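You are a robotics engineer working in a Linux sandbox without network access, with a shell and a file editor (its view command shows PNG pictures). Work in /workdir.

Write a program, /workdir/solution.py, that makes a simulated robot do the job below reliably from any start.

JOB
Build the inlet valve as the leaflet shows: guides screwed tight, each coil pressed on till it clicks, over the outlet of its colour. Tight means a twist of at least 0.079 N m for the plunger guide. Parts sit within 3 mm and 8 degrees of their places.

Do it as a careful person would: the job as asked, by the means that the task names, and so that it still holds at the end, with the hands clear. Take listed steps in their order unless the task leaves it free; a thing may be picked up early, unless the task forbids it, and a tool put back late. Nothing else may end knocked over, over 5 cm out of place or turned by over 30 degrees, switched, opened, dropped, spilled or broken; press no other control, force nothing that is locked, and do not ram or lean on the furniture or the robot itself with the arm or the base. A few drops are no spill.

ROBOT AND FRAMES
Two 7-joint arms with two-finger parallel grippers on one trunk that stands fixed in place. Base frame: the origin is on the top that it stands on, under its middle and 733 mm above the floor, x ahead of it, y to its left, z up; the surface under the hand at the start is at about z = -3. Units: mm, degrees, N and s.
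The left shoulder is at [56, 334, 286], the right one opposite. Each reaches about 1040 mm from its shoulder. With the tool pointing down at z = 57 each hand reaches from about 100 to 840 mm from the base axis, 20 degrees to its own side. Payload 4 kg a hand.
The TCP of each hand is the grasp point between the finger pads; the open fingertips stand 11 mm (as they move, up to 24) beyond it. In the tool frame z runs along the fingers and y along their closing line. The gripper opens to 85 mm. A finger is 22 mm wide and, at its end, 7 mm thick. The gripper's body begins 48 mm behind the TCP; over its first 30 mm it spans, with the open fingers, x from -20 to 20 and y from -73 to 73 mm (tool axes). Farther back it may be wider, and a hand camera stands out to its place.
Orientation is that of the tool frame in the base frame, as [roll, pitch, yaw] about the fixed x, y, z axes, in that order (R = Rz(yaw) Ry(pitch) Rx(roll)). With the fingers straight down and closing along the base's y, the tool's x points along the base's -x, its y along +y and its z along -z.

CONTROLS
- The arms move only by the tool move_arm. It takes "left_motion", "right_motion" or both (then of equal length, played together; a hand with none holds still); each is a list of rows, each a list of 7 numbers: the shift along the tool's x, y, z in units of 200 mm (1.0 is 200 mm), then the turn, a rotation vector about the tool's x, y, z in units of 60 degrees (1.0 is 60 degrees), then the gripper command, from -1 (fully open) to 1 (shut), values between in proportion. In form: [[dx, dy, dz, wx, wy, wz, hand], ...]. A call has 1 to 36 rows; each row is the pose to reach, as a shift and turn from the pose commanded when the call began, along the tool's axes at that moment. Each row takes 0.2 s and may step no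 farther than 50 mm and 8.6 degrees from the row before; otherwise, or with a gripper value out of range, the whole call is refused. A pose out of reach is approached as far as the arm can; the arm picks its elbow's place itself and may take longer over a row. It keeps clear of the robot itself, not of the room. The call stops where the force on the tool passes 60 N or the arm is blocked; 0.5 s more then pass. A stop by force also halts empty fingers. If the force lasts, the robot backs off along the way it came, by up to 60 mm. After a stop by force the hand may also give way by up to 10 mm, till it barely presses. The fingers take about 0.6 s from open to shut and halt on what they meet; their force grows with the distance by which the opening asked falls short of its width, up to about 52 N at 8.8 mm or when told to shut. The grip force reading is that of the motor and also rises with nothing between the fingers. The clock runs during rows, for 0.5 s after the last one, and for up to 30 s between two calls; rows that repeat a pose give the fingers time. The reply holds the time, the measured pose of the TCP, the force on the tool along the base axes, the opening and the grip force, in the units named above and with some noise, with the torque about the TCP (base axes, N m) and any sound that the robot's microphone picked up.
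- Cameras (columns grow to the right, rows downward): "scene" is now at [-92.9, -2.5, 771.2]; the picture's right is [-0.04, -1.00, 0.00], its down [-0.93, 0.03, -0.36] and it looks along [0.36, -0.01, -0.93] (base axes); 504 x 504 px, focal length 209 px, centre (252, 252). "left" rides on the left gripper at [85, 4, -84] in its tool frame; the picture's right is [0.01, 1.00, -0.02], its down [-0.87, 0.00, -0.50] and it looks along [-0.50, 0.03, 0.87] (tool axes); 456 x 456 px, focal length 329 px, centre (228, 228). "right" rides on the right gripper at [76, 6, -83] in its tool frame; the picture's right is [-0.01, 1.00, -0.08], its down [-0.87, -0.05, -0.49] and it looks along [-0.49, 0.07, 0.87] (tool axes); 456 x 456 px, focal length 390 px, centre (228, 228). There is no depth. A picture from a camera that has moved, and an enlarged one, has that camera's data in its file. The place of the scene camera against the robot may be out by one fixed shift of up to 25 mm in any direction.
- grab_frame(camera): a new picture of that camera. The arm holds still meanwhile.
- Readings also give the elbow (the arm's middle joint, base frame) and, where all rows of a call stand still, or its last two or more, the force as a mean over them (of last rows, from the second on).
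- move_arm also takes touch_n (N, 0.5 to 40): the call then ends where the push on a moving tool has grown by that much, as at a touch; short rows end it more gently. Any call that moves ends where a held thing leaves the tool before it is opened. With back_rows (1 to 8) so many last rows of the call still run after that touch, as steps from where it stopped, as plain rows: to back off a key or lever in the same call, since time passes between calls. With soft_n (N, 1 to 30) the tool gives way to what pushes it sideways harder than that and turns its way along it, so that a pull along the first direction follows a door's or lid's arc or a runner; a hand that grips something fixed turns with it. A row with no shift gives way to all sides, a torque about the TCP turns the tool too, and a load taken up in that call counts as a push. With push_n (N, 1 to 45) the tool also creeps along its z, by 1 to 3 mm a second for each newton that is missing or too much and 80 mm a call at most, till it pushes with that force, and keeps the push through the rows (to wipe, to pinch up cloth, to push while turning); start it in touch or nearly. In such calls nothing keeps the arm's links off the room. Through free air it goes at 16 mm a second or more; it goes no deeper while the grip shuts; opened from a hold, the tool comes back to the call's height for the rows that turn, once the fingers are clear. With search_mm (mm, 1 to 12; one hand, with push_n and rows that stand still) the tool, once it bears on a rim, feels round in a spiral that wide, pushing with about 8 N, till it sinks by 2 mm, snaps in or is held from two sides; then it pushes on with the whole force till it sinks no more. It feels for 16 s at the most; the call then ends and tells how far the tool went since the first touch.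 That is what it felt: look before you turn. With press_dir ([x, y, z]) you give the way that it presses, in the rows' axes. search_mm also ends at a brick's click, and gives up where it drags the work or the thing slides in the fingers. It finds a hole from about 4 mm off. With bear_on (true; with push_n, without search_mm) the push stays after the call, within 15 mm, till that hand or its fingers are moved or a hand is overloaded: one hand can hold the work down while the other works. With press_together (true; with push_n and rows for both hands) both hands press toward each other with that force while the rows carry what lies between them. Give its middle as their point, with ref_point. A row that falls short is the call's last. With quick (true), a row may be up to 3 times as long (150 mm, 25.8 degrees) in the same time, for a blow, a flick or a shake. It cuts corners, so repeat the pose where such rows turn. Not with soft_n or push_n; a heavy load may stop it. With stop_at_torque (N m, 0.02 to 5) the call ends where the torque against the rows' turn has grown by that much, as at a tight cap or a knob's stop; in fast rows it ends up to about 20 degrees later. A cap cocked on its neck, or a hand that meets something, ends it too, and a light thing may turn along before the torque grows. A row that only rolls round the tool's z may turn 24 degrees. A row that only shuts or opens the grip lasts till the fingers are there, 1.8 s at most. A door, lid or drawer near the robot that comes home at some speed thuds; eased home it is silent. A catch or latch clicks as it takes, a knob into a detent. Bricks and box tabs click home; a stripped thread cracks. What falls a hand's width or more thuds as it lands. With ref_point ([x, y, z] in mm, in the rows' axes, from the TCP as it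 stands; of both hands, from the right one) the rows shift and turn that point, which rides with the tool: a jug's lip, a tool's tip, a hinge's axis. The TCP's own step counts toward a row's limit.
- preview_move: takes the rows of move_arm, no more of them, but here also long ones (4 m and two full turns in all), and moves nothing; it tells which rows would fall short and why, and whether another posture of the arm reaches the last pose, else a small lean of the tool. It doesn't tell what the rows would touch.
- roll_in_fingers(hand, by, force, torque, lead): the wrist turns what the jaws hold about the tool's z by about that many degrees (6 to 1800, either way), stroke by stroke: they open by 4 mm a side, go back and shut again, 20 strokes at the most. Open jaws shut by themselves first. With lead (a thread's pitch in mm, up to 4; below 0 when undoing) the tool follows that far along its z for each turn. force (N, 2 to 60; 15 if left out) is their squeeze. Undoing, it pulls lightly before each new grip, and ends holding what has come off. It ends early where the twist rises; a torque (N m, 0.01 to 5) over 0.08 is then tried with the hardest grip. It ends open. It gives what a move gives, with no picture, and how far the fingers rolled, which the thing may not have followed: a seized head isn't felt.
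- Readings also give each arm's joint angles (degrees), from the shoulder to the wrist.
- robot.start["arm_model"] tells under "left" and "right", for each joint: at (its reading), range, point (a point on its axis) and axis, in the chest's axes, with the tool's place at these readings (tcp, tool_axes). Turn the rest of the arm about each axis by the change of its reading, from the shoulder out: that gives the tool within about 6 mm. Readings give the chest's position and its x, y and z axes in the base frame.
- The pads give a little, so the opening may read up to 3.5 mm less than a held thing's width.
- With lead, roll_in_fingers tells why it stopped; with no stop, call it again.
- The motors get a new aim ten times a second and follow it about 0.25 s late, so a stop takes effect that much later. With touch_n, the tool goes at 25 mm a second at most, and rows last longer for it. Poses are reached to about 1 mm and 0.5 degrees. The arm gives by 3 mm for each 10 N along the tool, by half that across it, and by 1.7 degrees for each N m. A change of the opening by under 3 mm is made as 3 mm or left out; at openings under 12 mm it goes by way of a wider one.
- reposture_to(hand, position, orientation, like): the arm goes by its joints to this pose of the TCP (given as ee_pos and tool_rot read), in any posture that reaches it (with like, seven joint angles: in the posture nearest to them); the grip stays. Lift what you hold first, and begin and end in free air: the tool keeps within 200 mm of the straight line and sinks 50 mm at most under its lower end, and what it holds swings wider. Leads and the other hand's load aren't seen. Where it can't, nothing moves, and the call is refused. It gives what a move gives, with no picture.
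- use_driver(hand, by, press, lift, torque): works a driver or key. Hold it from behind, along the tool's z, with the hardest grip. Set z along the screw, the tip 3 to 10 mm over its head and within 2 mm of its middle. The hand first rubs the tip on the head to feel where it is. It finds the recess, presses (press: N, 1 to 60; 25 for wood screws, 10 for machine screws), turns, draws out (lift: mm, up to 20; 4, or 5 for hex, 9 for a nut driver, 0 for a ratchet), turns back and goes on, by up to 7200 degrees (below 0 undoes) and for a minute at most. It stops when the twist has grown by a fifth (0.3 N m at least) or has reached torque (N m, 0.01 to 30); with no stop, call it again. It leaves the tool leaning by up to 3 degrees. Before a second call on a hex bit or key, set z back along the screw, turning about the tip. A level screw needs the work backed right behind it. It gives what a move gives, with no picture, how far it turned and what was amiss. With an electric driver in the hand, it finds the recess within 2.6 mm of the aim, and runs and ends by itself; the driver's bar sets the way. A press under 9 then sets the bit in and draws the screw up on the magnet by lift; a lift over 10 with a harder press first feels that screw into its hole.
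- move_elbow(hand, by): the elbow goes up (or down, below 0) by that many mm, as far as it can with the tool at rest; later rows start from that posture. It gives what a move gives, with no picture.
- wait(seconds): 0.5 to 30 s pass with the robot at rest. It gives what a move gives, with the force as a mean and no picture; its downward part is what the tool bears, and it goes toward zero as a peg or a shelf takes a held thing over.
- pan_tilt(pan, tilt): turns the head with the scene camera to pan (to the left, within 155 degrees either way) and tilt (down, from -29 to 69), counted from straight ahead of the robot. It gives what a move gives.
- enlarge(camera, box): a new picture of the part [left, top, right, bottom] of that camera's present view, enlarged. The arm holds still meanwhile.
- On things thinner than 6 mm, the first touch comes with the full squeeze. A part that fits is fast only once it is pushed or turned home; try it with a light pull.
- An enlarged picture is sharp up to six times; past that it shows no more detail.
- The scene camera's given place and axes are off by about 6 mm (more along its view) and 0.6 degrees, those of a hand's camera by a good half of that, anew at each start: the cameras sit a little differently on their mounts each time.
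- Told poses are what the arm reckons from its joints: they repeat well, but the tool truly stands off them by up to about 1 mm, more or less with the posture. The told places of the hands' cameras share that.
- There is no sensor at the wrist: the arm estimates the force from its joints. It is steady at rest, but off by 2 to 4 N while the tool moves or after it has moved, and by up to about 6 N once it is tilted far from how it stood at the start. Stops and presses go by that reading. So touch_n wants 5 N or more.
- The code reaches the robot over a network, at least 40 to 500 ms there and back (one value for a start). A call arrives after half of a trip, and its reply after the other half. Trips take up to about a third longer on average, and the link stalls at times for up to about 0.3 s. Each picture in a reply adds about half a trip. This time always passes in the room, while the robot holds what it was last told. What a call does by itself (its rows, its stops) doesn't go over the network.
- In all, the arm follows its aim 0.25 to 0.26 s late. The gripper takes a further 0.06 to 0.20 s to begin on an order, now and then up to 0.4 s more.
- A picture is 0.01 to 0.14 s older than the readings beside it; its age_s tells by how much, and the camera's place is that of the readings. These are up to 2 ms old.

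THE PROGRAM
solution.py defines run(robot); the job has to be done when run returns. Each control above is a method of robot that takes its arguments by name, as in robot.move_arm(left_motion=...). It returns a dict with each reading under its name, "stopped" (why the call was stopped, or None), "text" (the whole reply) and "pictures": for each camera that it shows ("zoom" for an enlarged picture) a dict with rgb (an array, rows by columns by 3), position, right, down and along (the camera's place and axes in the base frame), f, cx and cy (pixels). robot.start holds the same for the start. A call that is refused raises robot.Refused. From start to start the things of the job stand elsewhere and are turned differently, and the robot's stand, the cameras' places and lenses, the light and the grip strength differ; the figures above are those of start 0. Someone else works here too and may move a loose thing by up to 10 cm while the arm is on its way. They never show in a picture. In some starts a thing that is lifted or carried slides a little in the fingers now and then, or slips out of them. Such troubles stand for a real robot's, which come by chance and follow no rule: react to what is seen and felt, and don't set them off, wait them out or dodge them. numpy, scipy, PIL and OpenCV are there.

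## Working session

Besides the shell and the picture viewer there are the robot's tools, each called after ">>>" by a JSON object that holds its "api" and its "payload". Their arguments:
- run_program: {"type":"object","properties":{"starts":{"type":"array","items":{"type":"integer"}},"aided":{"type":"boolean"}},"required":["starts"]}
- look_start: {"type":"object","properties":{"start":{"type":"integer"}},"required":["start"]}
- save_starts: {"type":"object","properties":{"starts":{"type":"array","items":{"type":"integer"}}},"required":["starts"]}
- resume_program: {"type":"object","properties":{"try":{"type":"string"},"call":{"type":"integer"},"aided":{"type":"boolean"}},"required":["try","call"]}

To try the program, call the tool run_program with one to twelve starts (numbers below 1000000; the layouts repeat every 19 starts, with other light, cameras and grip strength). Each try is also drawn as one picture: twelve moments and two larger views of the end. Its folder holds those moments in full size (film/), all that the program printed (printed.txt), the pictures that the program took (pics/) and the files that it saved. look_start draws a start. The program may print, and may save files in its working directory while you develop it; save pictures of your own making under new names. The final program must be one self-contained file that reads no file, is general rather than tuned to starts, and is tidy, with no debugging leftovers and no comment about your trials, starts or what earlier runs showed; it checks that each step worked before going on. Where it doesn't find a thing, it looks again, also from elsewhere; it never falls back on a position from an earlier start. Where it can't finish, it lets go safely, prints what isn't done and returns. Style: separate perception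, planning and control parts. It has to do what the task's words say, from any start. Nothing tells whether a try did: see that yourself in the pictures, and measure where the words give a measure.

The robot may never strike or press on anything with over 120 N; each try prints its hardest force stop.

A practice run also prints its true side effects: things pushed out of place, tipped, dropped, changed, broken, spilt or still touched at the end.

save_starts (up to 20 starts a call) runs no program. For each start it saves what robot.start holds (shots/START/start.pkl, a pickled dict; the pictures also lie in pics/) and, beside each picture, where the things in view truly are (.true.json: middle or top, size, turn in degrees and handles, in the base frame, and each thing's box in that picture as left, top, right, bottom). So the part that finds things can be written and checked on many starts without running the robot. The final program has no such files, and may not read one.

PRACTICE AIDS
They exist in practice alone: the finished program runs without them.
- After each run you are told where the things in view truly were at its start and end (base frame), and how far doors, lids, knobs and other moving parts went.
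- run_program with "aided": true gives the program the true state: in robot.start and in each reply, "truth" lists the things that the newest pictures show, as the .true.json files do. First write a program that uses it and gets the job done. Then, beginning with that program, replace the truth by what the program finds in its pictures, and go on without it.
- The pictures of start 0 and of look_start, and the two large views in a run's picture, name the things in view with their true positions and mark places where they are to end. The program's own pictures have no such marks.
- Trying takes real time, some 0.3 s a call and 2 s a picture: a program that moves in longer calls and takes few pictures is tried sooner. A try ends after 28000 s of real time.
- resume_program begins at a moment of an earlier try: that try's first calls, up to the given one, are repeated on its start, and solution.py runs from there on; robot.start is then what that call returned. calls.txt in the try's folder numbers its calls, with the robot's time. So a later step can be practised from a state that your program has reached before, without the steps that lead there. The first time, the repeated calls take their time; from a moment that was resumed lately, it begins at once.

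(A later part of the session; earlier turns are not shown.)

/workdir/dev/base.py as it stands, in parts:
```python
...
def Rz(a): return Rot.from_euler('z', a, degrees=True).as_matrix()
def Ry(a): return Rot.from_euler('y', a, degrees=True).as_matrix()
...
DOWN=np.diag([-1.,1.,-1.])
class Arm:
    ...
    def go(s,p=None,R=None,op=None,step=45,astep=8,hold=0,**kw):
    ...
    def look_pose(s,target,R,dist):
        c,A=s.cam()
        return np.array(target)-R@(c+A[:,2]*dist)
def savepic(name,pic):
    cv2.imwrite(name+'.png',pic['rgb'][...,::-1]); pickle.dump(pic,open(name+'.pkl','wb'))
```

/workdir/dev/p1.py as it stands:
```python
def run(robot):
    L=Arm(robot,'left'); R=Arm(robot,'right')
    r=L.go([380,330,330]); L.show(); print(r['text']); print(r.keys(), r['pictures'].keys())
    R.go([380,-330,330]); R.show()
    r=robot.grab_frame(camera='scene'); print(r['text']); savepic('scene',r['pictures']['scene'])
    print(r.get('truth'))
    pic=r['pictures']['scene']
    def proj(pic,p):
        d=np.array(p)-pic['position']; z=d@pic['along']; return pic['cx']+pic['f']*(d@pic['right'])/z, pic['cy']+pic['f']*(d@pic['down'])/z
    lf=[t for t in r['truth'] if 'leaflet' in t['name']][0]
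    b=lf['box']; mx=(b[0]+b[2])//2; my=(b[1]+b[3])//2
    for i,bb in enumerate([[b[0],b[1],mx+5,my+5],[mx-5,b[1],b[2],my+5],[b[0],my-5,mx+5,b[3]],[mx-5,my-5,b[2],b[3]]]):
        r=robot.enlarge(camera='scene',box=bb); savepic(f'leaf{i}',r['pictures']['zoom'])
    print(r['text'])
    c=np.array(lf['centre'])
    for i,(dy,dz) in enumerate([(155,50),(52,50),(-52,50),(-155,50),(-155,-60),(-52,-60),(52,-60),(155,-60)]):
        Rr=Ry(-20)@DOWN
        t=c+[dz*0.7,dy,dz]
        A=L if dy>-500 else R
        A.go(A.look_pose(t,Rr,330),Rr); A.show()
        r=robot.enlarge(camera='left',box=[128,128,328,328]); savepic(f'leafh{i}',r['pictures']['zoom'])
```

>>> {"api": "run_program", "payload": {"starts": [11], "aided": true}}

```text
start 11: the program crashed; ended at 4 s after 3 calls; force stops 0; side effects: none; picture: runs/003_start11/film.png
truly, at the start (base frame, mm): valve diaphragm middle [417.0, 159.0, 6.0], turned -171.0 degrees; inlet sieve middle [132.0, -224.0, 9.0], turned -110.0 degrees; plunger guide middle [412.0, 19.0, 11.0], turned -150.0 degrees; red valve coil middle [72.0, -66.0, 12.0], turned -140.0 degrees; plunger guide middle [190.0, 334.0, 11.0], turned 62.0 degrees; blue valve coil middle [310.0, 129.0, 12.0], turned 127.0 degrees; plunger guide middle [339.0, 314.0, 11.0], turned 91.0 degrees; green valve coil middle [250.0, -249.0, 12.0], turned 49.0 degrees; inlet valve leaflet middle [586.0, -51.0, 132.0], turned -85.0 degrees
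truly, at the end (base frame, mm): valve diaphragm middle [417.0, 159.0, 6.0], turned -171.0 degrees; inlet sieve middle [132.0, -224.0, 9.0], turned -110.0 degrees; plunger guide middle [412.0, 19.0, 11.0], turned -150.0 degrees; red valve coil middle [72.0, -66.0, 12.0], turned -140.0 degrees; plunger guide middle [190.0, 334.0, 11.0], turned 62.0 degrees; blue valve coil middle [310.0, 129.0, 12.0], turned 127.0 degrees; plunger guide middle [339.0, 314.0, 11.0], turned 91.0 degrees; green valve coil middle [250.0, -249.0, 12.0], turned 49.0 degrees; inlet valve leaflet middle [586.0, -51.0, 132.0], turned -85.0 degrees
0.0, 285.8]
chest axes: [[1.0, 0.0001, 0.0], [-0.0001, 1.0, 0.0], [0.0, 0.0, 1.0]]
head pan, tilt: [2.2, 68.8]
dict_keys(['stopped', 'text', 'time_s', 'left_ee_pos', 'left_tool_rot', 'left_wrist_force', 'left_ft_torque', 'left_opening', 'left_grip_force', 'left_joint angles', 'left_elbow', 'right_ee_pos', 'right_tool_rot', 'right_wrist_force', 'right_ft_torque', 'right_opening', 'right_grip_force', 'right_joint angles', 'right_elbow', "left joints allow a turn about the tool's z of", 'chest position', 'chest axes', 'head pan, tilt', 'truth', 'pictures']) dict_keys([])
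 right t 3.1 p [379.7, -330.4, 330.3] cmd [ 380. -330.  330.] r [179.9, 0.2, 180.0] F [2.8, 2.0, 0.2] T [-0.42, 0.65, -0.1] o 85.1 gf 0.1 q [-53.3, 5.1, -56.7, 99.3, 4.2, 77.7, 175.7] stop None {"right joints allow a turn about the tool's z of": [350.0, 0.0]}
taken
[{'name': 'valve diaphragm', 'centre': [417.0, 159.0, 6.0], 'size': [16.0, 16.0, 14.0], 'yaw': -171.0, 'tilt': 0, 'foot_top_z': [-1.0, 13.0]}, {'name': 'inlet sieve', 'centre': [132.0, -224.0, 9.0], 'size': [24.0, 24.0, 20.0], 'yaw': -110.0, 'tilt': 0, 'foot_top_z': [-1.0, 19.0]}, {'name': 'plunger guide', 'centre': [412.0, 19.0, 11.0], 'size': [27.0, 27.0, 46.0], 'yaw': -150.0, 'tilt': 103, 'foot_top_z': [-8.0, 29.0]}, {'name': 'red valve coil', 'centre': [72.0, -66.0, 12.0], 'size': [30.0, 36.0, 26.0], 'yaw': -140.0, 'tilt': 0, 'foot_top_z': [-1.0, 25.0]}, {'name': 'plunger guide', 'centre': [190.0, 334.0, 11.0], 'size': [27.0, 27.0, 46.0], 'yaw': 62.0, 'tilt': 103, 'foot_top_z': [-8.0, 29.0]}, {'name': 'blue valve coil', 'centre': [310.0, 129.0, 12.0], 'size': [30.0, 36.0, 26.0], 'yaw': 127.0, 'tilt': 0, 'foot_top_z': [-1.0, 25.0]}, {'name': 'plunger guide', 'centre': [339.0, 314.0, 11.0], 'size': [27.0, 27.0, 46.0], 'yaw': 91.0, 'tilt': 103, 'foot_top_z': [-8.0, 29.0]}, {'name': 'green valve coil', 'centre': [250.0, -249.0, 12.0], 'size': [30.0, 36.0, 26.0], 'yaw': 49.0, 'tilt': 0, 'foot_top_z': [-1.0, 25.0]}, {'name': 'inlet valve leaflet', 'centre': [586.0, -51.0, 132.0], 'size': [420.0, 193.0, 265.0], 'yaw': -85.0, 'tilt': 0, 'foot_top_z': [-1.0, 264.0]}]
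Traceback (most recent call last):
  File "solution.py", line 50, in run
    b=lf['box']; mx=(b[0]+b[2])//2; my=(b[1]+b[3])//2
      ~~^^^^^^^
KeyError: 'box'
```

```bash
cd /workdir; python3 - <<'E'
s=open('dev/p1.py').read()
s=s.replace("b=lf['box'];","u,v=proj(pic,lf['centre']); b=[int(u-70),int(v-55),int(u+70),int(v+48)];").replace("; print(r['text']); print(r.keys(), r['pictures'].keys())","").replace("    print(r.get('truth'))\n","")
open('dev/p1.py','w').write(s)
E
cat dev/base.py dev/p1.py > solution.py
```

```text
(no output)
```

>>> {"api": "run_program", "payload": {"starts": [11], "aided": true}}

```text
start 11: the program ran to its end; ended at 20 s after 23 calls; force stops 0; side effects: none; picture: runs/004_start11/film.png
truly, at the start (base frame, mm): valve diaphragm middle [417.0, 159.0, 6.0], turned -171.0 degrees; inlet sieve middle [132.0, -224.0, 9.0], turned -110.0 degrees; plunger guide middle [412.0, 19.0, 11.0], turned -150.0 degrees; red valve coil middle [72.0, -66.0, 12.0], turned -140.0 degrees; plunger guide middle [190.0, 334.0, 11.0], turned 62.0 degrees; blue valve coil middle [310.0, 129.0, 12.0], turned 127.0 degrees; plunger guide middle [339.0, 314.0, 11.0], turned 91.0 degrees; green valve coil middle [250.0, -249.0, 12.0], turned 49.0 degrees; inlet valve leaflet middle [586.0, -51.0, 132.0], turned -85.0 degrees
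truly, at the end (base frame, mm): valve diaphragm middle [417.0, 159.0, 6.0], turned -171.0 degrees; inlet sieve middle [132.0, -224.0, 9.0], turned -110.0 degrees; plunger guide middle [412.0, 19.0, 11.0], turned -150.0 degrees; red valve coil middle [72.0, -66.0, 12.0], turned -140.0 degrees; plunger guide middle [190.0, 334.0, 11.0], turned 62.0 degrees; blue valve coil middle [310.0, 129.0, 12.0], turned 127.0 degrees; plunger guide middle [339.0, 314.0, 11.0], turned 91.0 degrees; green valve coil middle [250.0, -249.0, 12.0], turned 49.0 degrees; inlet valve leaflet middle [586.0, -51.0, 132.0], turned -85.0 degrees
49.6] stop None {"left joints allow a turn about the tool's z of": [70.0, -350.0]}
 right t 3.1 p [379.7, -330.4, 330.3] cmd [ 380. -330.  330.] r [179.9, 0.2, 180.0] F [2.8, 2.0, 0.2] T [-0.42, 0.65, -0.1] o 85.1 gf 0.1 q [-53.3, 5.1, -56.7, 99.3, 4.2, 77.7, 175.7] stop None {"right joints allow a turn about the tool's z of": [350.0, 0.0]}
taken
6.72 times; it has an f, cx and cy of its own
 left t 7.4 p [480.6, 129.2, 349.8] cmd [479.9 128.1 350.2] r [179.8, 20.0, 179.9] F [-0.2, 1.5, 1.5] T [-0.2, 0.18, -0.01] o 85.1 gf 0.1 q [-18.5, 21.8, -71.8, 90.7, 38.1, 71.8, 121.4] stop None {"left joints allow a turn about the tool's z of": [80.0, -310.0]}
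 left t 9.1 p [479.7, 26.0, 349.5] cmd [479.9  25.1 350.2] r [179.7, 20.0, 179.8] F [0.4, 1.6, 1.0] T [-0.07, 0.05, 0.02] o 85.1 gf 0.1 q [6.1, 29.2, -63.1, 79.5, 44.6, 79.6, 110.2] stop None {"left joints allow a turn about the tool's z of": [80.0, -310.0]}
 left t 10.7 p [479.5, -78.0, 348.9] cmd [479.9 -78.9 350.2] r [179.6, 19.9, 179.9] F [-2.7, 0.5, 1.6] T [0.0, -0.29, 0.07] o 85.1 gf 0.1 q [26.4, 38.3, -56.1, 62.5, 50.2, 88.0, 106.2] stop None {"left joints allow a turn about the tool's z of": [70.0, -300.0]}
 left t 12.5 p [479.8, -180.3, 349.5] cmd [ 479.9 -181.9  350.2] r [179.7, 20.0, 179.9] F [0.1, 1.0, 1.7] T [-0.2, 0.24, -0.02] o 85.1 gf 0.0 q [45.0, 49.6, -50.6, 36.1, 56.6, 97.5, 110.7] stop None {"left joints allow a turn about the tool's z of": [60.0, -290.0]}
 left t 14.8 p [404.0, -182.1, 240.7] cmd [ 402.9 -181.9  240.2] r [179.8, 20.0, 179.9] F [0.2, 1.3, 0.7] T [-0.21, 0.01, -0.09] o 85.1 gf 0.0 q [41.9, 48.1, -52.3, 65.5, 56.6, 82.3, 88.8] stop None {"left joints allow a turn about the tool's z of": [90.0, -330.0]}
 left t 16.4 p [403.9, -78.2, 240.3] cmd [402.9 -78.9 240.2] r [-180.0, 20.1, 179.9] F [0.9, 0.8, 1.0] T [0.02, 0.07, -0.06] o 85.1 gf 0.1 q [26.5, 38.1, -57.1, 87.1, 53.9, 73.2, 86.0] stop None {"left joints allow a turn about the tool's z of": [100.0, -350.0]}
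 left t 18.0 p [403.7, 25.8, 240.3] cmd [402.9  25.1 240.2] r [-180.0, 20.2, 179.8] F [1.4, 0.2, 1.0] T [-0.06, 0.21, 0.0] o 85.1 gf 0.1 q [8.7, 28.2, -62.2, 103.3, 49.6, 63.5, 90.5] stop None {"left joints allow a turn about the tool's z of": [100.0, -290.0]}
 left t 19.6 p [403.9, 128.8, 240.2] cmd [402.9 128.1 240.2] r [179.9, 20.1, 179.8] F [-2.0, -0.1, 2.2] T [0.0, -0.12, 0.1] o 85.1 gf 0.0 q [-17.3, 19.6, -72.1, 115.2, 44.1, 53.8, 103.0] stop None {"left joints allow a turn about the tool's z of": [100.0, -300.0]}
```

```bash
cd /workdir; ls runs/004_start11; cat > dev/mont.py <<'E'
import sys,cv2,numpy as np
out,cols,sz=sys.argv[1],int(sys.argv[2]),int(sys.argv[3])
ims=[]
for f in sys.argv[4:]:
    im=cv2.imread(f); k=sz/max(im.shape[:2]); im=cv2.resize(im,None,fx=k,fy=k,interpolation=cv2.INTER_AREA if k<1 else cv2.INTER_CUBIC)
    c=np.zeros((sz,sz,3),np.uint8); c[:im.shape[0],:im.shape[1]]=im[:sz,:sz]
    cv2.putText(c,'/'.join(f.split('/')[-2:])[-34:-4],(3,12),0,0.4,(0,255,255),1); ims.append(c)
while len(ims)%cols: ims.append(ims[0]*0)
cv2.imwrite(out,np.vstack([np.hstack(ims[i:i+cols]) for i in range(0,len(ims),cols)]))
E
python3 dev/mont.py dev/m.png 2 700 runs/004_start11/leaf[0-3].png; python3 dev/mont.py dev/m2.png 4 490 runs/004_start11/leafh?.png; python3 -c "
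import cv2;print(cv2.imread('runs/004_start11/leaf0.png').shape,cv2.imread('runs/004_start11/leafh0.png').shape)"
```

```text
calls.txt
film
film.png
leaf0.pkl
leaf0.png
leaf1.pkl
leaf1.png
leaf2.pkl
leaf2.png
leaf3.pkl
leaf3.png
leafh0.pkl
leafh0.png
leafh1.pkl
leafh1.png
leafh2.pkl
leafh2.png
leafh3.pkl
leafh3.png
leafh4.pkl
leafh4.png
leafh5.pkl
leafh5.png
leafh6.pkl
leafh6.png
leafh7.pkl
leafh7.png
pics
printed.txt
scene.pkl
scene.png
solution.py
(504, 504, 3) (456, 456, 3)
```

View /workdir/dev/m2.png

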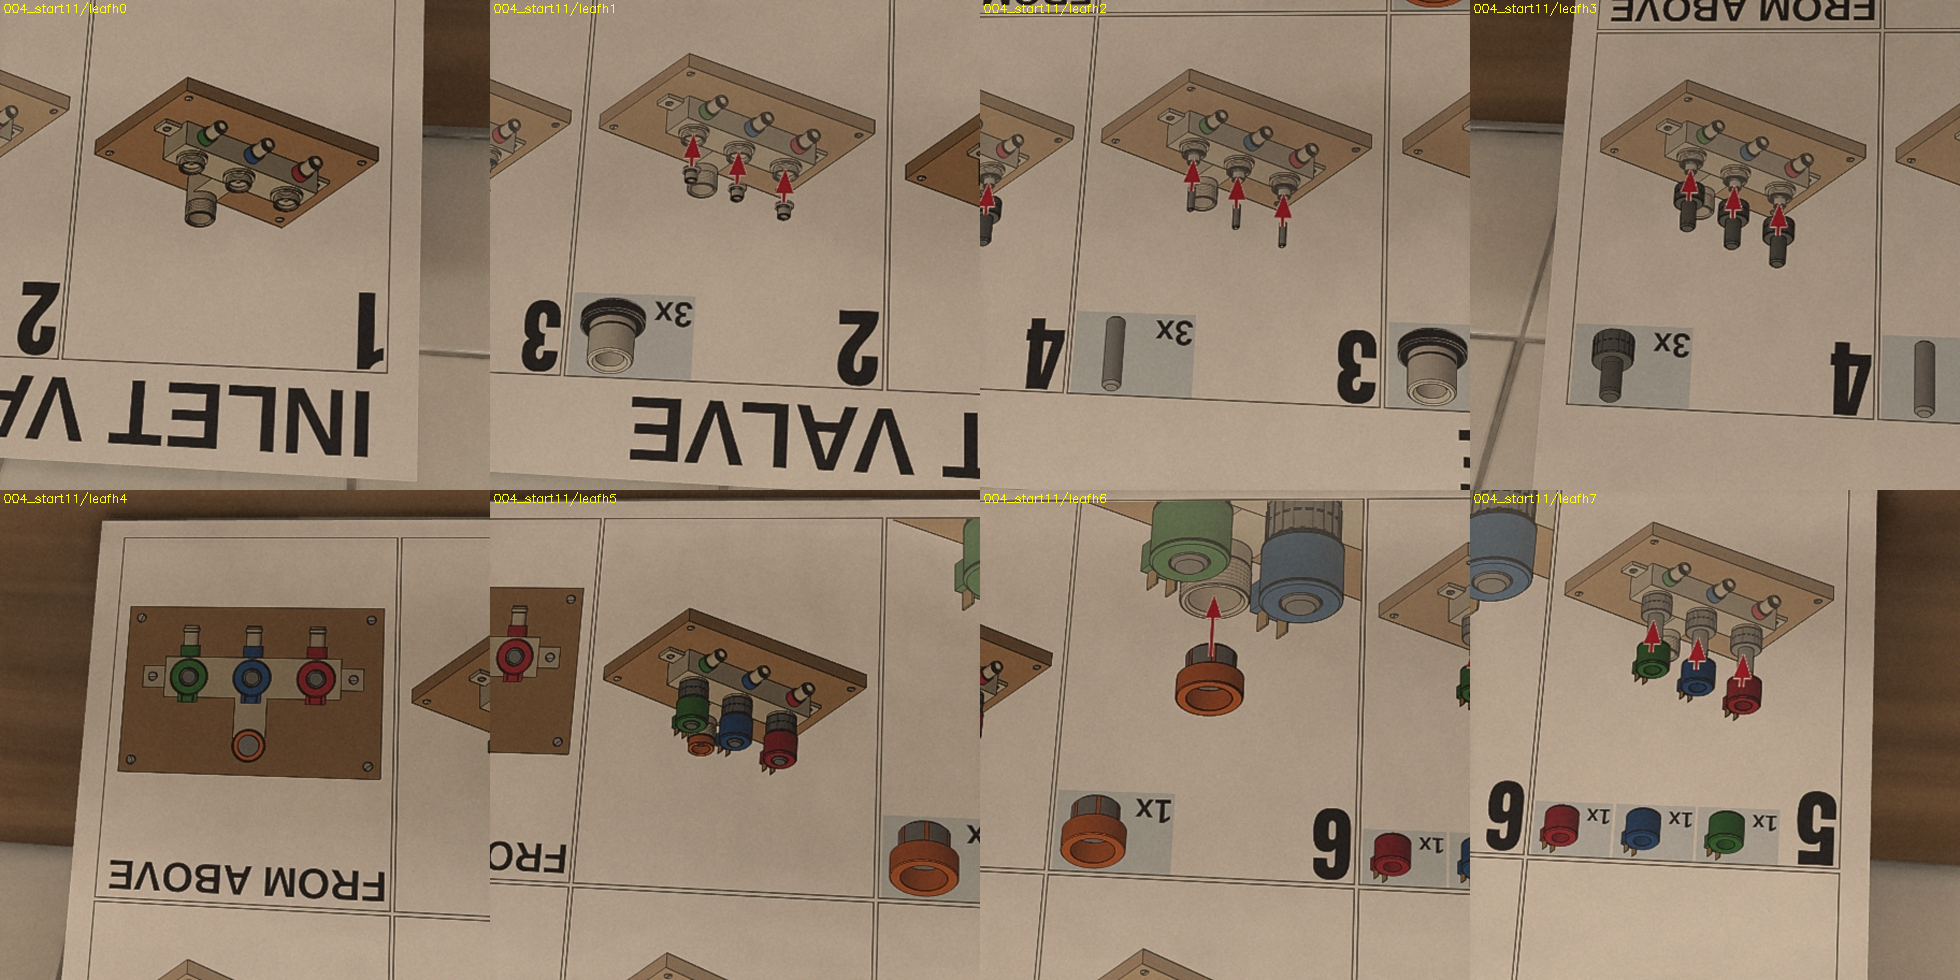

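```bash
cd /workdir; cat > dev/p2.py <<'E'
def proj(pic,p):
    d=np.array(p)-pic['position']; z=d@pic['along']; return pic['cx']+pic['f']*(d@pic['right'])/z, pic['cy']+pic['f']*(d@pic['down'])/z
def run(robot):
    L=Arm(robot,'left'); R=Arm(robot,'right')
    R.go([330,-380,330])
    def shot(A,name,t,yaw,tilt,dist,half):
        Rr=Rz(yaw)@Ry(tilt)@DOWN
        p=A.look_pose(t,Rr,dist)
        A.go([*A.p[:2],max(A.p[2],160)]); A.go([*p[:2],max(p[2],160)],Rr); A.go(p,Rr,hold=1)
        f=robot.start['pictures'][A.side]['f']; h=int(half*f/dist)
        r=robot.enlarge(camera=A.side,box=[228-h,228-h,228+h,228+h]); savepic(name,r['pictures']['zoom'])
        print(name,A.last[A.side+'_ee_pos'],A.last['stopped'])
        return r
    r=shot(L,'body0',[400,-10,20],0,30,220,120)
    for t in r['truth']: print(t)
    shot(L,'body1',[390,-10,30],0,30,180,30)
    shot(L,'body2',[390,-10,30],0,-15,210,40)
    shot(L,'body3',[410,-10,30],-90,-20,220,55)
    shot(L,'body4',[450,-10,30],0,30,180,25)
    shot(L,'dia0',[309,77,4],0,30,180,18)
    shot(L,'dia1',[309,77,4],-90,-20,220,20)
    shot(L,'plu0',[390,224,10],0,30,200,70)
    shot(L,'plu1',[390,224,10],0,-20,220,25)
    shot(L,'gui0',[471,398,9],0,30,180,35)
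    shot(L,'gui1',[471,398,9],-44,-20,220,35)
    shot(L,'gui2',[471,398,9],46,-20,220,35)
    L.go([400,350,300],DOWN)
    shot(R,'coil0',[278,-85,10],0,30,180,28)
    shot(R,'coil1',[278,-85,10],37,-20,220,28)
    shot(R,'coil2',[278,-85,10],110,-20,220,28)
    R.go([330,-380,330],DOWN)
    shot(R,'siev0',[184,-342,7],90,20,220,22)
    r=shot(R,'siev1',[184,-342,7],120,-20,220,22)
    R.go([330,-380,330],DOWN)
E
cat dev/base.py dev/p2.py > solution.py
```

```text
(no output)
```

>>> {"api": "run_program", "payload": {"starts": [0], "aided": true}}

```text
start 0: the program ran to its end; ended at 98 s after 72 calls; force stops 0; side effects: none; picture: runs/005_start0/film.png
truly, at the start (base frame, mm): steel plunger middle [391.0, 269.0, 14.0], turned -92.0 degrees; valve diaphragm middle [309.0, 77.0, 4.0], turned 160.0 degrees; steel plunger middle [390.0, 224.0, 14.0], turned -92.0 degrees; valve diaphragm middle [396.0, -134.0, 4.0], turned 44.0 degrees; steel plunger middle [389.0, 179.0, 14.0], turned -92.0 degrees; inlet sieve middle [184.0, -342.0, 7.0], turned -42.0 degrees; plunger guide middle [472.0, 163.0, 9.0], turned 116.0 degrees; red valve coil middle [206.0, -181.0, 10.0], turned -19.0 degrees; plunger guide middle [471.0, 398.0, 9.0], turned 136.0 degrees; blue valve coil middle [278.0, -85.0, 10.0], turned -53.0 degrees; plunger guide middle [548.0, 244.0, 9.0], turned 128.0 degrees; green valve coil middle [508.0, -16.0, 10.0], turned -87.0 degrees; inlet valve leaflet middle [688.0, -100.0, 129.0], turned -98.0 degrees
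truly, at the end (base frame, mm): steel plunger middle [391.0, 269.0, 14.0], turned -92.0 degrees; valve diaphragm middle [309.0, 77.0, 4.0], turned 160.0 degrees; steel plunger middle [390.0, 224.0, 14.0], turned -92.0 degrees; steel plunger middle [389.0, 179.0, 14.0], turned -92.0 degrees; inlet sieve middle [184.0, -342.0, 7.0], turned -42.0 degrees; plunger guide middle [472.0, 163.0, 9.0], turned 116.0 degrees; red valve coil middle [206.0, -181.0, 10.0], turned -19.0 degrees; plunger guide middle [471.0, 398.0, 9.0], turned 136.0 degrees; blue valve coil middle [278.0, -85.0, 10.0], turned -53.0 degrees; plunger guide middle [548.0, 244.0, 9.0], turned 128.0 degrees; green valve coil middle [508.0, -16.0, 10.0], turned -87.0 degrees
.8, -21.7, 125.1] None
{'name': 'valve diaphragm', 'centre': [306.0, 3.0, 4.0], 'size': [16.0, 16.0, 14.0], 'yaw': -71.0, 'tilt': 0, 'foot_top_z': [-3.0, 11.0]}
{'name': 'steel plunger', 'centre': [391.0, 269.0, 14.0], 'size': [6.0, 6.0, 26.0], 'yaw': -92.0, 'tilt': 0, 'foot_top_z': [1.0, 27.0]}
{'name': 'valve diaphragm', 'centre': [309.0, 77.0, 4.0], 'size': [16.0, 16.0, 14.0], 'yaw': 160.0, 'tilt': 0, 'foot_top_z': [-3.0, 11.0]}
{'name': 'steel plunger', 'centre': [390.0, 224.0, 14.0], 'size': [6.0, 6.0, 26.0], 'yaw': -92.0, 'tilt': 0, 'foot_top_z': [1.0, 27.0]}
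{'name': 'valve diaphragm', 'centre': [396.0, -134.0, 4.0], 'size': [16.0, 16.0, 14.0], 'yaw': 44.0, 'tilt': 0, 'foot_top_z': [-3.0, 11.0]}
{'name': 'steel plunger', 'centre': [389.0, 179.0, 14.0], 'size': [6.0, 6.0, 26.0], 'yaw': -92.0, 'tilt': 0, 'foot_top_z': [1.0, 27.0]}
{'name': 'inlet sieve', 'centre': [184.0, -342.0, 7.0], 'size': [24.0, 24.0, 20.0], 'yaw': -42.0, 'tilt': 0, 'foot_top_z': [-3.0, 17.0]}
{'name': 'plunger guide', 'centre': [472.0, 163.0, 9.0], 'size': [27.0, 27.0, 46.0], 'yaw': 116.0, 'tilt': 103, 'foot_top_z': [-10.0, 27.0]}
{'name': 'red valve coil', 'centre': [206.0, -181.0, 10.0], 'size': [30.0, 36.0, 26.0], 'yaw': -19.0, 'tilt': 0, 'foot_top_z': [-3.0, 23.0]}
{'name': 'plunger guide', 'centre': [471.0, 398.0, 9.0], 'size': [27.0, 27.0, 46.0], 'yaw': 136.0, 'tilt': 103, 'foot_top_z': [-10.0, 27.0]}
{'name': 'blue valve coil', 'centre': [278.0, -85.0, 10.0], 'size': [30.0, 36.0, 26.0], 'yaw': -53.0, 'tilt': 0, 'foot_top_z': [-3.0, 23.0]}
{'name': 'plunger guide', 'centre': [548.0, 244.0, 9.0], 'size': [27.0, 27.0, 46.0], 'yaw': 128.0, 'tilt': 103, 'foot_top_z': [-10.0, 27.0]}
{'name': 'green valve coil', 'centre': [508.0, -16.0, 10.0], 'size': [30.0, 36.0, 26.0], 'yaw': -87.0, 'tilt': 0, 'foot_top_z': [-3.0, 23.0]}
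{'name': 'inlet valve leaflet', 'centre': [688.0, -100.0, 129.0], 'size': [420.0, 193.0, 265.0], 'yaw': -98.0, 'tilt': 0, 'foot_top_z': [-3.0, 262.0]}
body1 [420.8, -20.5, 94.9] None
body2 [344.7, -21.6, 119.8] None
body3 [398.5, 49.7, 121.6] None
body4 [481.4, -19.9, 95.2] None
dia0 [340.1, 66.3, 68.9] None
dia1 [297.1, 136.8, 95.8] None
plu0 [421.7, 212.3, 95.0] None
plu1 [331.0, 211.1, 108.9] None
gui0 [503.6, 386.6, 81.2] None
gui1 [420.6, 431.0, 108.6] None
gui2 [438.2, 345.5, 108.4] None
coil0 [305.5, -101.9, 79.7] None
coil1 [239.2, -138.2, 158.1] None
coil2 [321.9, -139.1, 155.2] None
siev0 [204.0, -331.5, 179.3] None
siev1 [217.7, -354.8, 219.8] None
```

```bash
cd /workdir; r=runs/005_start0; python3 dev/mont.py dev/m.png 4 456 $r/body?.png $r/dia?.png $r/plu0.png;  python3 dev/mont.py dev/m2.png 5 390 $r/plu1.png $r/gui?.png $r/coil?.png $r/siev?.png; ls -la --time-style=full-iso $r | head -5
```

```text
total 15344
drwxr-xr-x 4 agent agent   4096 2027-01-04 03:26:17.080484158 +0000 .
drwxr-xr-x 6 agent agent   4096 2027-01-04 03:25:15.468481213 +0000 ..
-rw-r--r-- 1 agent agent 624328 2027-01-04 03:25:20.703059425 +0000 body0.pkl
-rw-r--r-- 1 agent agent 273904 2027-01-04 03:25:20.700481463 +0000 body0.png
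```

View /workdir/dev/m.png

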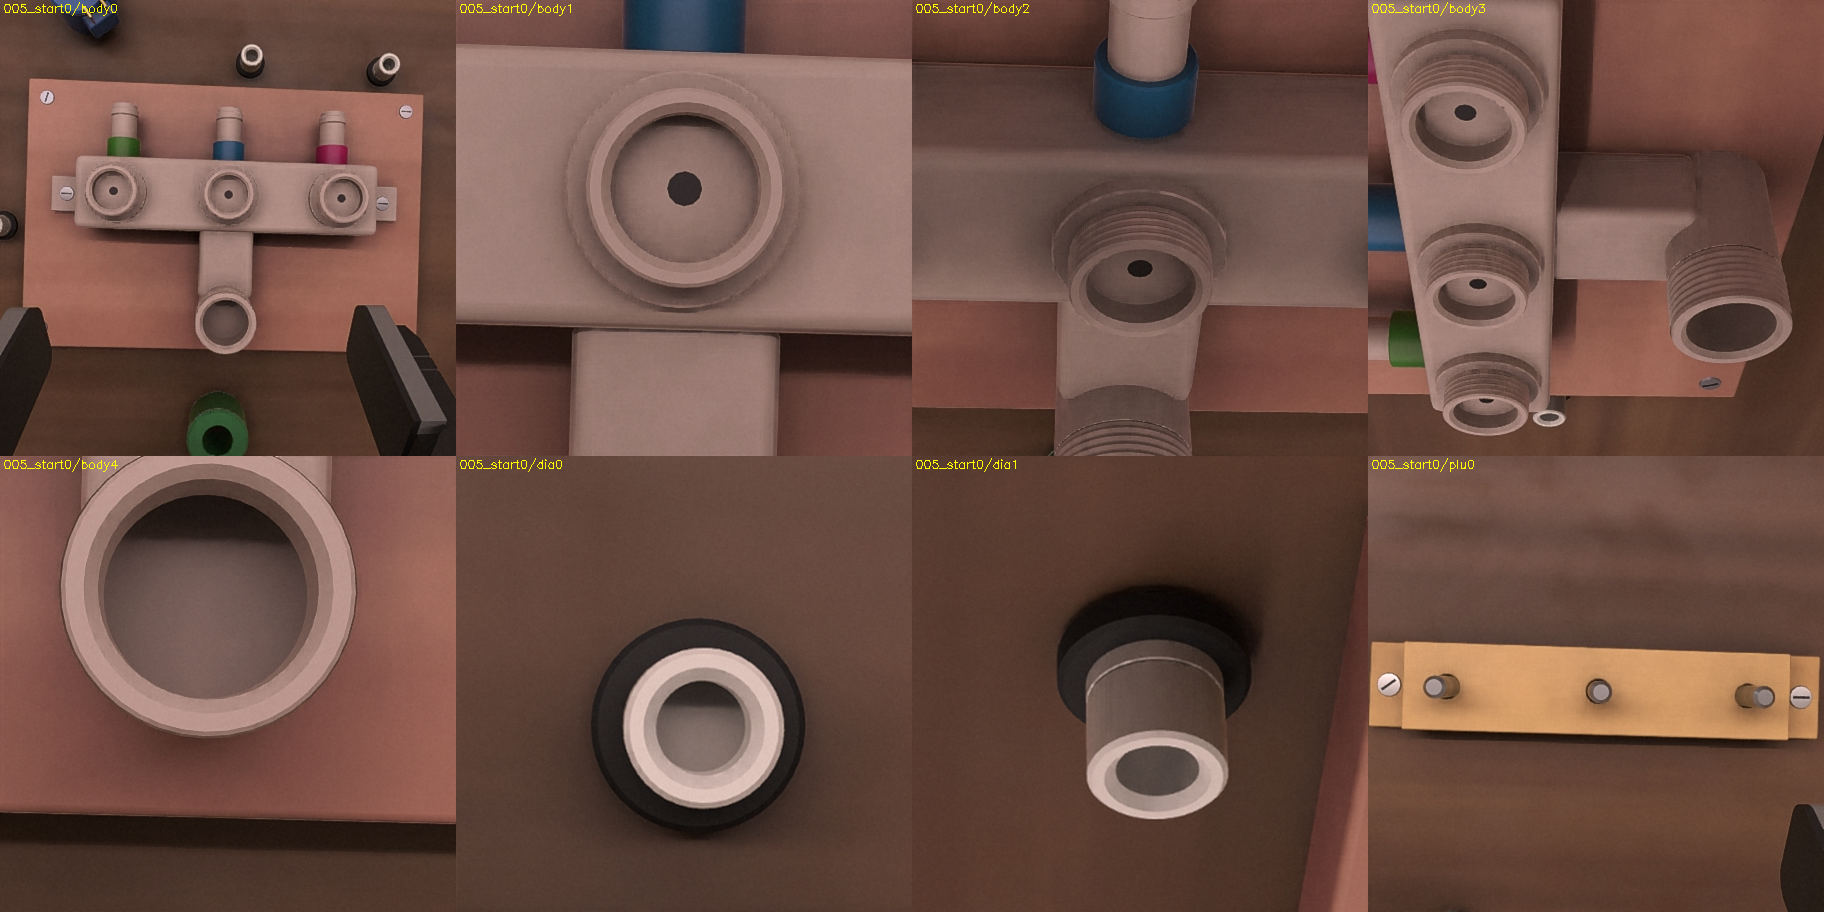

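View /workdir/dev/m2.png

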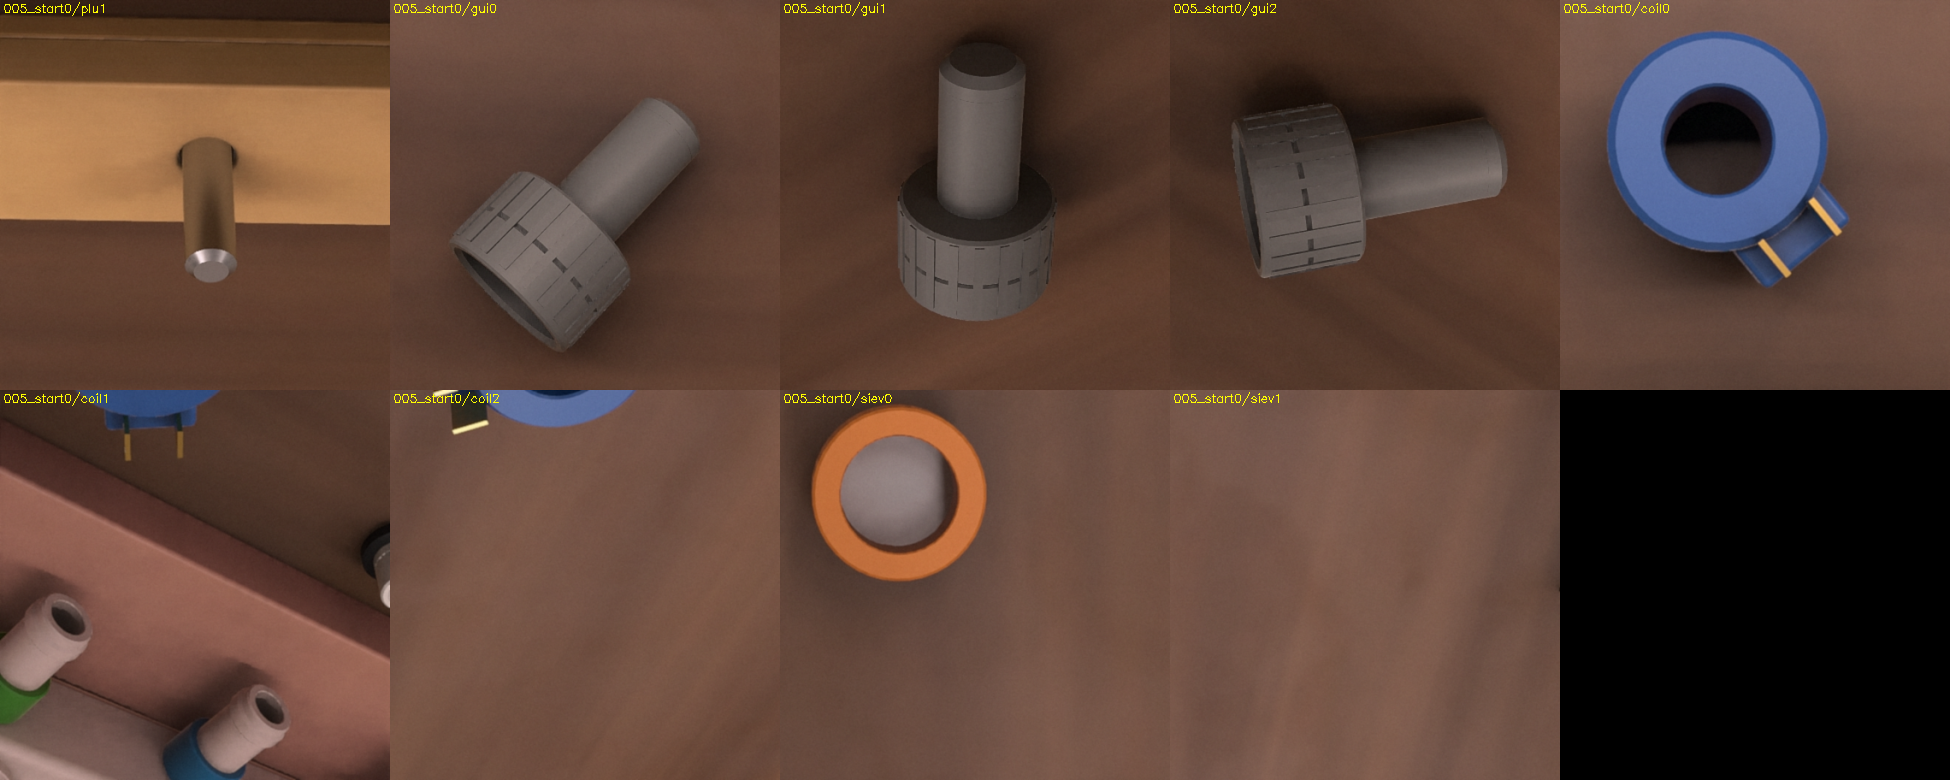

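>>> {"api": "save_starts", "payload": {"starts": [19,38,57,22,41,60,25,44,63,30,49,68]}}

```text
shots/19: start.pkl, pics/000_scene.true.json, pics/000_right.true.json, pics/000_left.true.json
shots/38: start.pkl, pics/000_scene.true.json, pics/000_right.true.json, pics/000_left.true.json
shots/57: start.pkl, pics/000_scene.true.json, pics/000_right.true.json, pics/000_left.true.json
shots/22: start.pkl, pics/000_scene.true.json, pics/000_right.true.json, pics/000_left.true.json
shots/41: start.pkl, pics/000_scene.true.json, pics/000_right.true.json, pics/000_left.true.json
shots/60: start.pkl, pics/000_scene.true.json, pics/000_right.true.json, pics/000_left.true.json
shots/25: start.pkl, pics/000_scene.true.json, pics/000_right.true.json, pics/000_left.true.json
shots/44: start.pkl, pics/000_scene.true.json, pics/000_right.true.json, pics/000_left.true.json
shots/63: start.pkl, pics/000_scene.true.json, pics/000_right.true.json, pics/000_left.true.json
shots/30: start.pkl, pics/000_scene.true.json, pics/000_right.true.json, pics/000_left.true.json
shots/49: start.pkl, pics/000_scene.true.json, pics/000_right.true.json, pics/000_left.true.json
shots/68: start.pkl, pics/000_scene.true.json, pics/000_right.true.json, pics/000_left.true.json
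```

```bash
cd /workdir; python3 - <<'E'
import pickle,json,numpy as np,cv2
ims=[]
for s in [0,19,38,57,3,22,41,60,6,25,44,63]:
    st=pickle.load(open(f'shots/{s}/start.pkl','rb'))
    th={}
    for c in ('scene','left','right'):
        for t in json.load(open(f'shots/{s}/pics/000_{c}.true.json'))['things']:
            th[(t['name'],tuple(t['centre']))]=t
    print('---',s,st['left_ee_pos'],st['right_ee_pos'],' '.join(f"{k[0][:3]+k[0][-3:]}{[int(x) for x in k[1]]}{int(th[k]['yaw'])}/{th[k]['tilt']}".replace(' ','') for k in sorted(th) if 'coil' in k[0] or 'guide' in k[0] or 'leaf' in k[0]))
    im=st['pictures']['scene']['rgb'][90:350,110:410]
    ims.append(cv2.resize(im,None,fx=1.5,fy=1.5,interpolation=cv2.INTER_CUBIC))
cv2.imwrite('dev/m.png',np.vstack([np.hstack(ims[i:i+4]) for i in (0,4,8)])[...,::-1])
E
```

```text
--- 0 [396.7, 232.8, 324.6] [437.5, -141.7, 328.9] bluoil[278,-85,10]-53/0 greoil[508,-16,10]-87/0 inllet[688,-100,129]-98/0 pluide[471,398,9]136/103 pluide[472,163,9]116/103 pluide[548,244,9]128/103 redoil[206,-181,10]-19/0
--- 19 [414.5, 199.2, 337.8] [438.9, -137.4, 279.6] bluoil[278,-85,10]-53/0 greoil[508,-16,10]-87/0 inllet[688,-100,129]-98/0 pluide[471,398,9]136/103 pluide[472,163,9]116/103 pluide[548,244,9]128/103 redoil[206,-181,10]-19/0
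--- 38 [338.7, 162.2, 363.6] [436.8, -143.4, 350.9] bluoil[278,-85,10]-53/0 greoil[508,-16,10]-87/0 inllet[688,-100,129]-98/0 pluide[471,398,9]136/103 pluide[472,163,9]116/103 pluide[548,244,9]128/103 redoil[207,-181,10]-19/0
--- 57 [486.8, 241.5, 281.9] [445.5, -116.3, 299.2] bluoil[278,-85,10]-53/0 greoil[508,-16,10]-87/0 inllet[688,-100,129]-98/0 pluide[471,398,9]136/103 pluide[472,163,9]116/103 pluide[548,244,9]128/103 redoil[206,-181,10]-19/0
--- 3 [434.5, 152.4, 273.0] [440.1, -134.7, 340.1] bluoil[62,-224,9]90/0 greoil[196,-237,9]52/0 inllet[355,-355,128]-134/0 pluide[134,13,8]-156/103 pluide[325,-65,8]66/103 pluide[406,-37,8]-110/103 redoil[-97,-36,9]67/0
--- 22 [478.9, 257.1, 289.0] [424.7, -176.6, 310.0] bluoil[63,-224,9]90/0 greoil[196,-237,9]52/0 inllet[355,-355,128]-134/0 pluide[134,13,8]-156/103 pluide[325,-65,8]66/103 pluide[406,-37,8]-110/103 redoil[-97,-36,9]67/0
--- 41 [470.5, 272.1, 259.2] [443.3, -122.7, 264.8] bluoil[63,-224,9]90/0 greoil[196,-237,9]52/0 inllet[355,-355,128]-134/0 pluide[134,13,8]-156/103 pluide[325,-65,8]66/103 pluide[406,-37,8]-110/103 redoil[-97,-36,9]67/0
--- 60 [398.7, 230.1, 312.4] [424.4, -177.9, 355.0] bluoil[63,-224,9]90/0 greoil[196,-237,9]52/0 inllet[355,-355,128]-134/0 pluide[134,13,8]-156/103 pluide[325,-65,8]66/103 pluide[406,-37,8]-110/103
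--- 6 [401.9, 224.2, 313.2] [453.7, -73.8, 344.5] bluoil[192,172,11]-127/0 greoil[307,-162,11]24/0 inllet[468,40,130]-81/0 pluide[78,179,9]-158/103 pluide[85,57,9]-158/103 pluide[164,278,9]-120/103 redoil[156,-230,11]-64/0
--- 25 [433.6, 327.9, 283.9] [369.5, -71.1, 356.8] bluoil[192,172,11]-127/0 greoil[307,-162,11]24/0 inllet[468,40,130]-81/0 pluide[78,179,9]-158/103 pluide[85,57,9]-158/103 pluide[164,278,9]-120/103 redoil[156,-230,11]-64/0
--- 44 [390.1, 244.3, 332.6] [450.5, -92.0, 264.1] bluoil[192,172,11]-127/0 greoil[307,-162,11]24/0 inllet[468,40,130]-81/0 pluide[78,179,9]-158/103 pluide[85,57,9]-158/103 pluide[164,278,9]-120/103 redoil[156,-230,11]-64/0
--- 63 [410.4, 206.9, 362.9] [451.9, -82.0, 266.1] bluoil[192,172,11]-127/0 greoil[307,-162,11]24/0 inllet[468,40,130]-81/0 pluide[78,179,9]-158/103 pluide[85,57,9]-158/103 pluide[164,278,9]-120/103 redoil[156,-230,11]-64/0
```

View /workdir/dev/m.png

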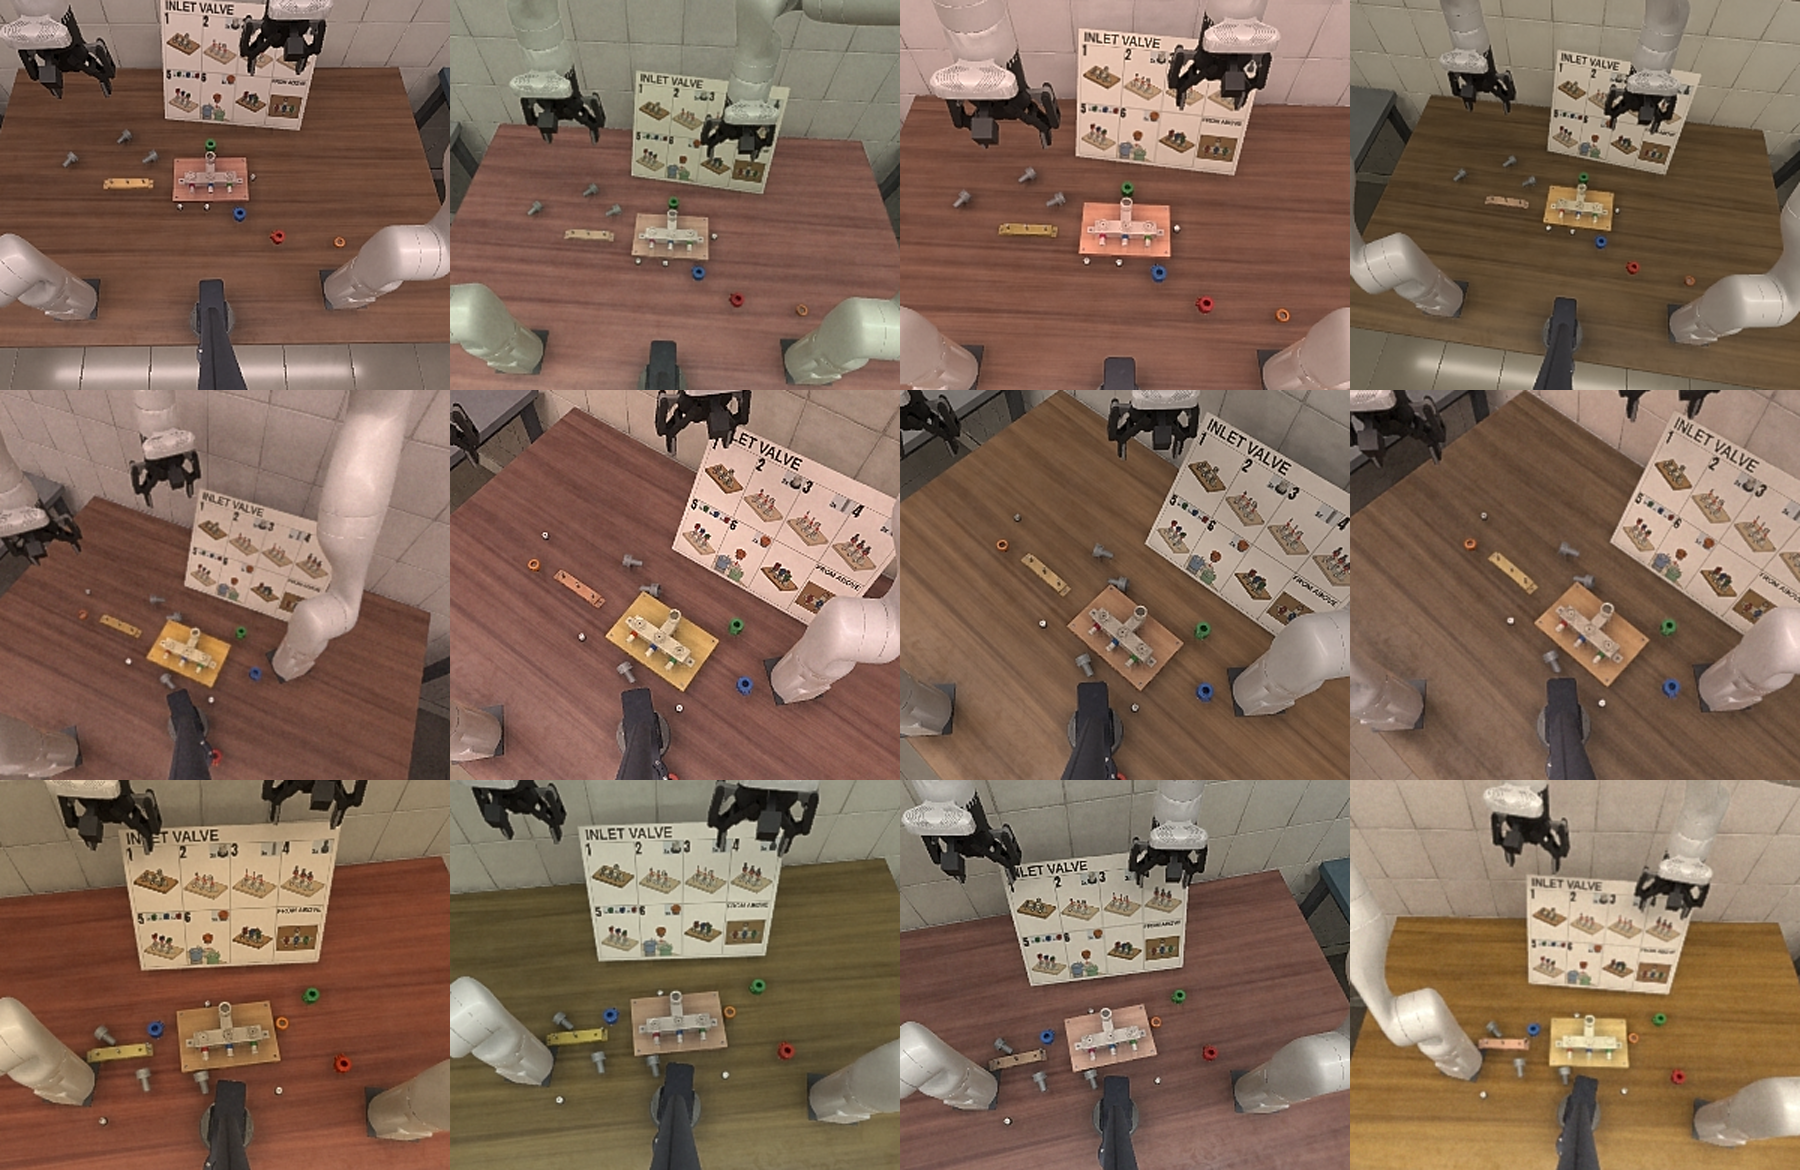

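```bash
cd /workdir; ls runs/005_start0/film runs/005_start0/pics | head -40; head -5 runs/005_start0/calls.txt; python3 -c "
import cv2;print(cv2.imread('runs/005_start0/film.png').shape)"
```

```text
runs/005_start0/film:
00_0s.png
01_12s.png
02_17s.png
03_28s.png
04_36s.png
05_47s.png
06_52s.png
07_64s.png
08_70s.png
09_82s.png
10_90s.png
11_98s.png

runs/005_start0/pics:
000_left.json
000_left.png
000_right.json
000_right.png
000_scene.json
000_scene.png
006_zoom.json
006_zoom.png
011_zoom.json
011_zoom.png
015_zoom.json
015_zoom.png
020_zoom.json
020_zoom.png
025_zoom.json
025_zoom.png
030_zoom.json
030_zoom.png
035_zoom.json
035_zoom.png
040_zoom.json
040_zoom.png
045_zoom.json
045_zoom.png
050_zoom.json
1 3.4 s move_arm
2 4.2 s move_arm
3 7.0 s move_arm
4 8.8 s move_arm
5 8.9 s enlarge
(1000, 1280, 3)
```

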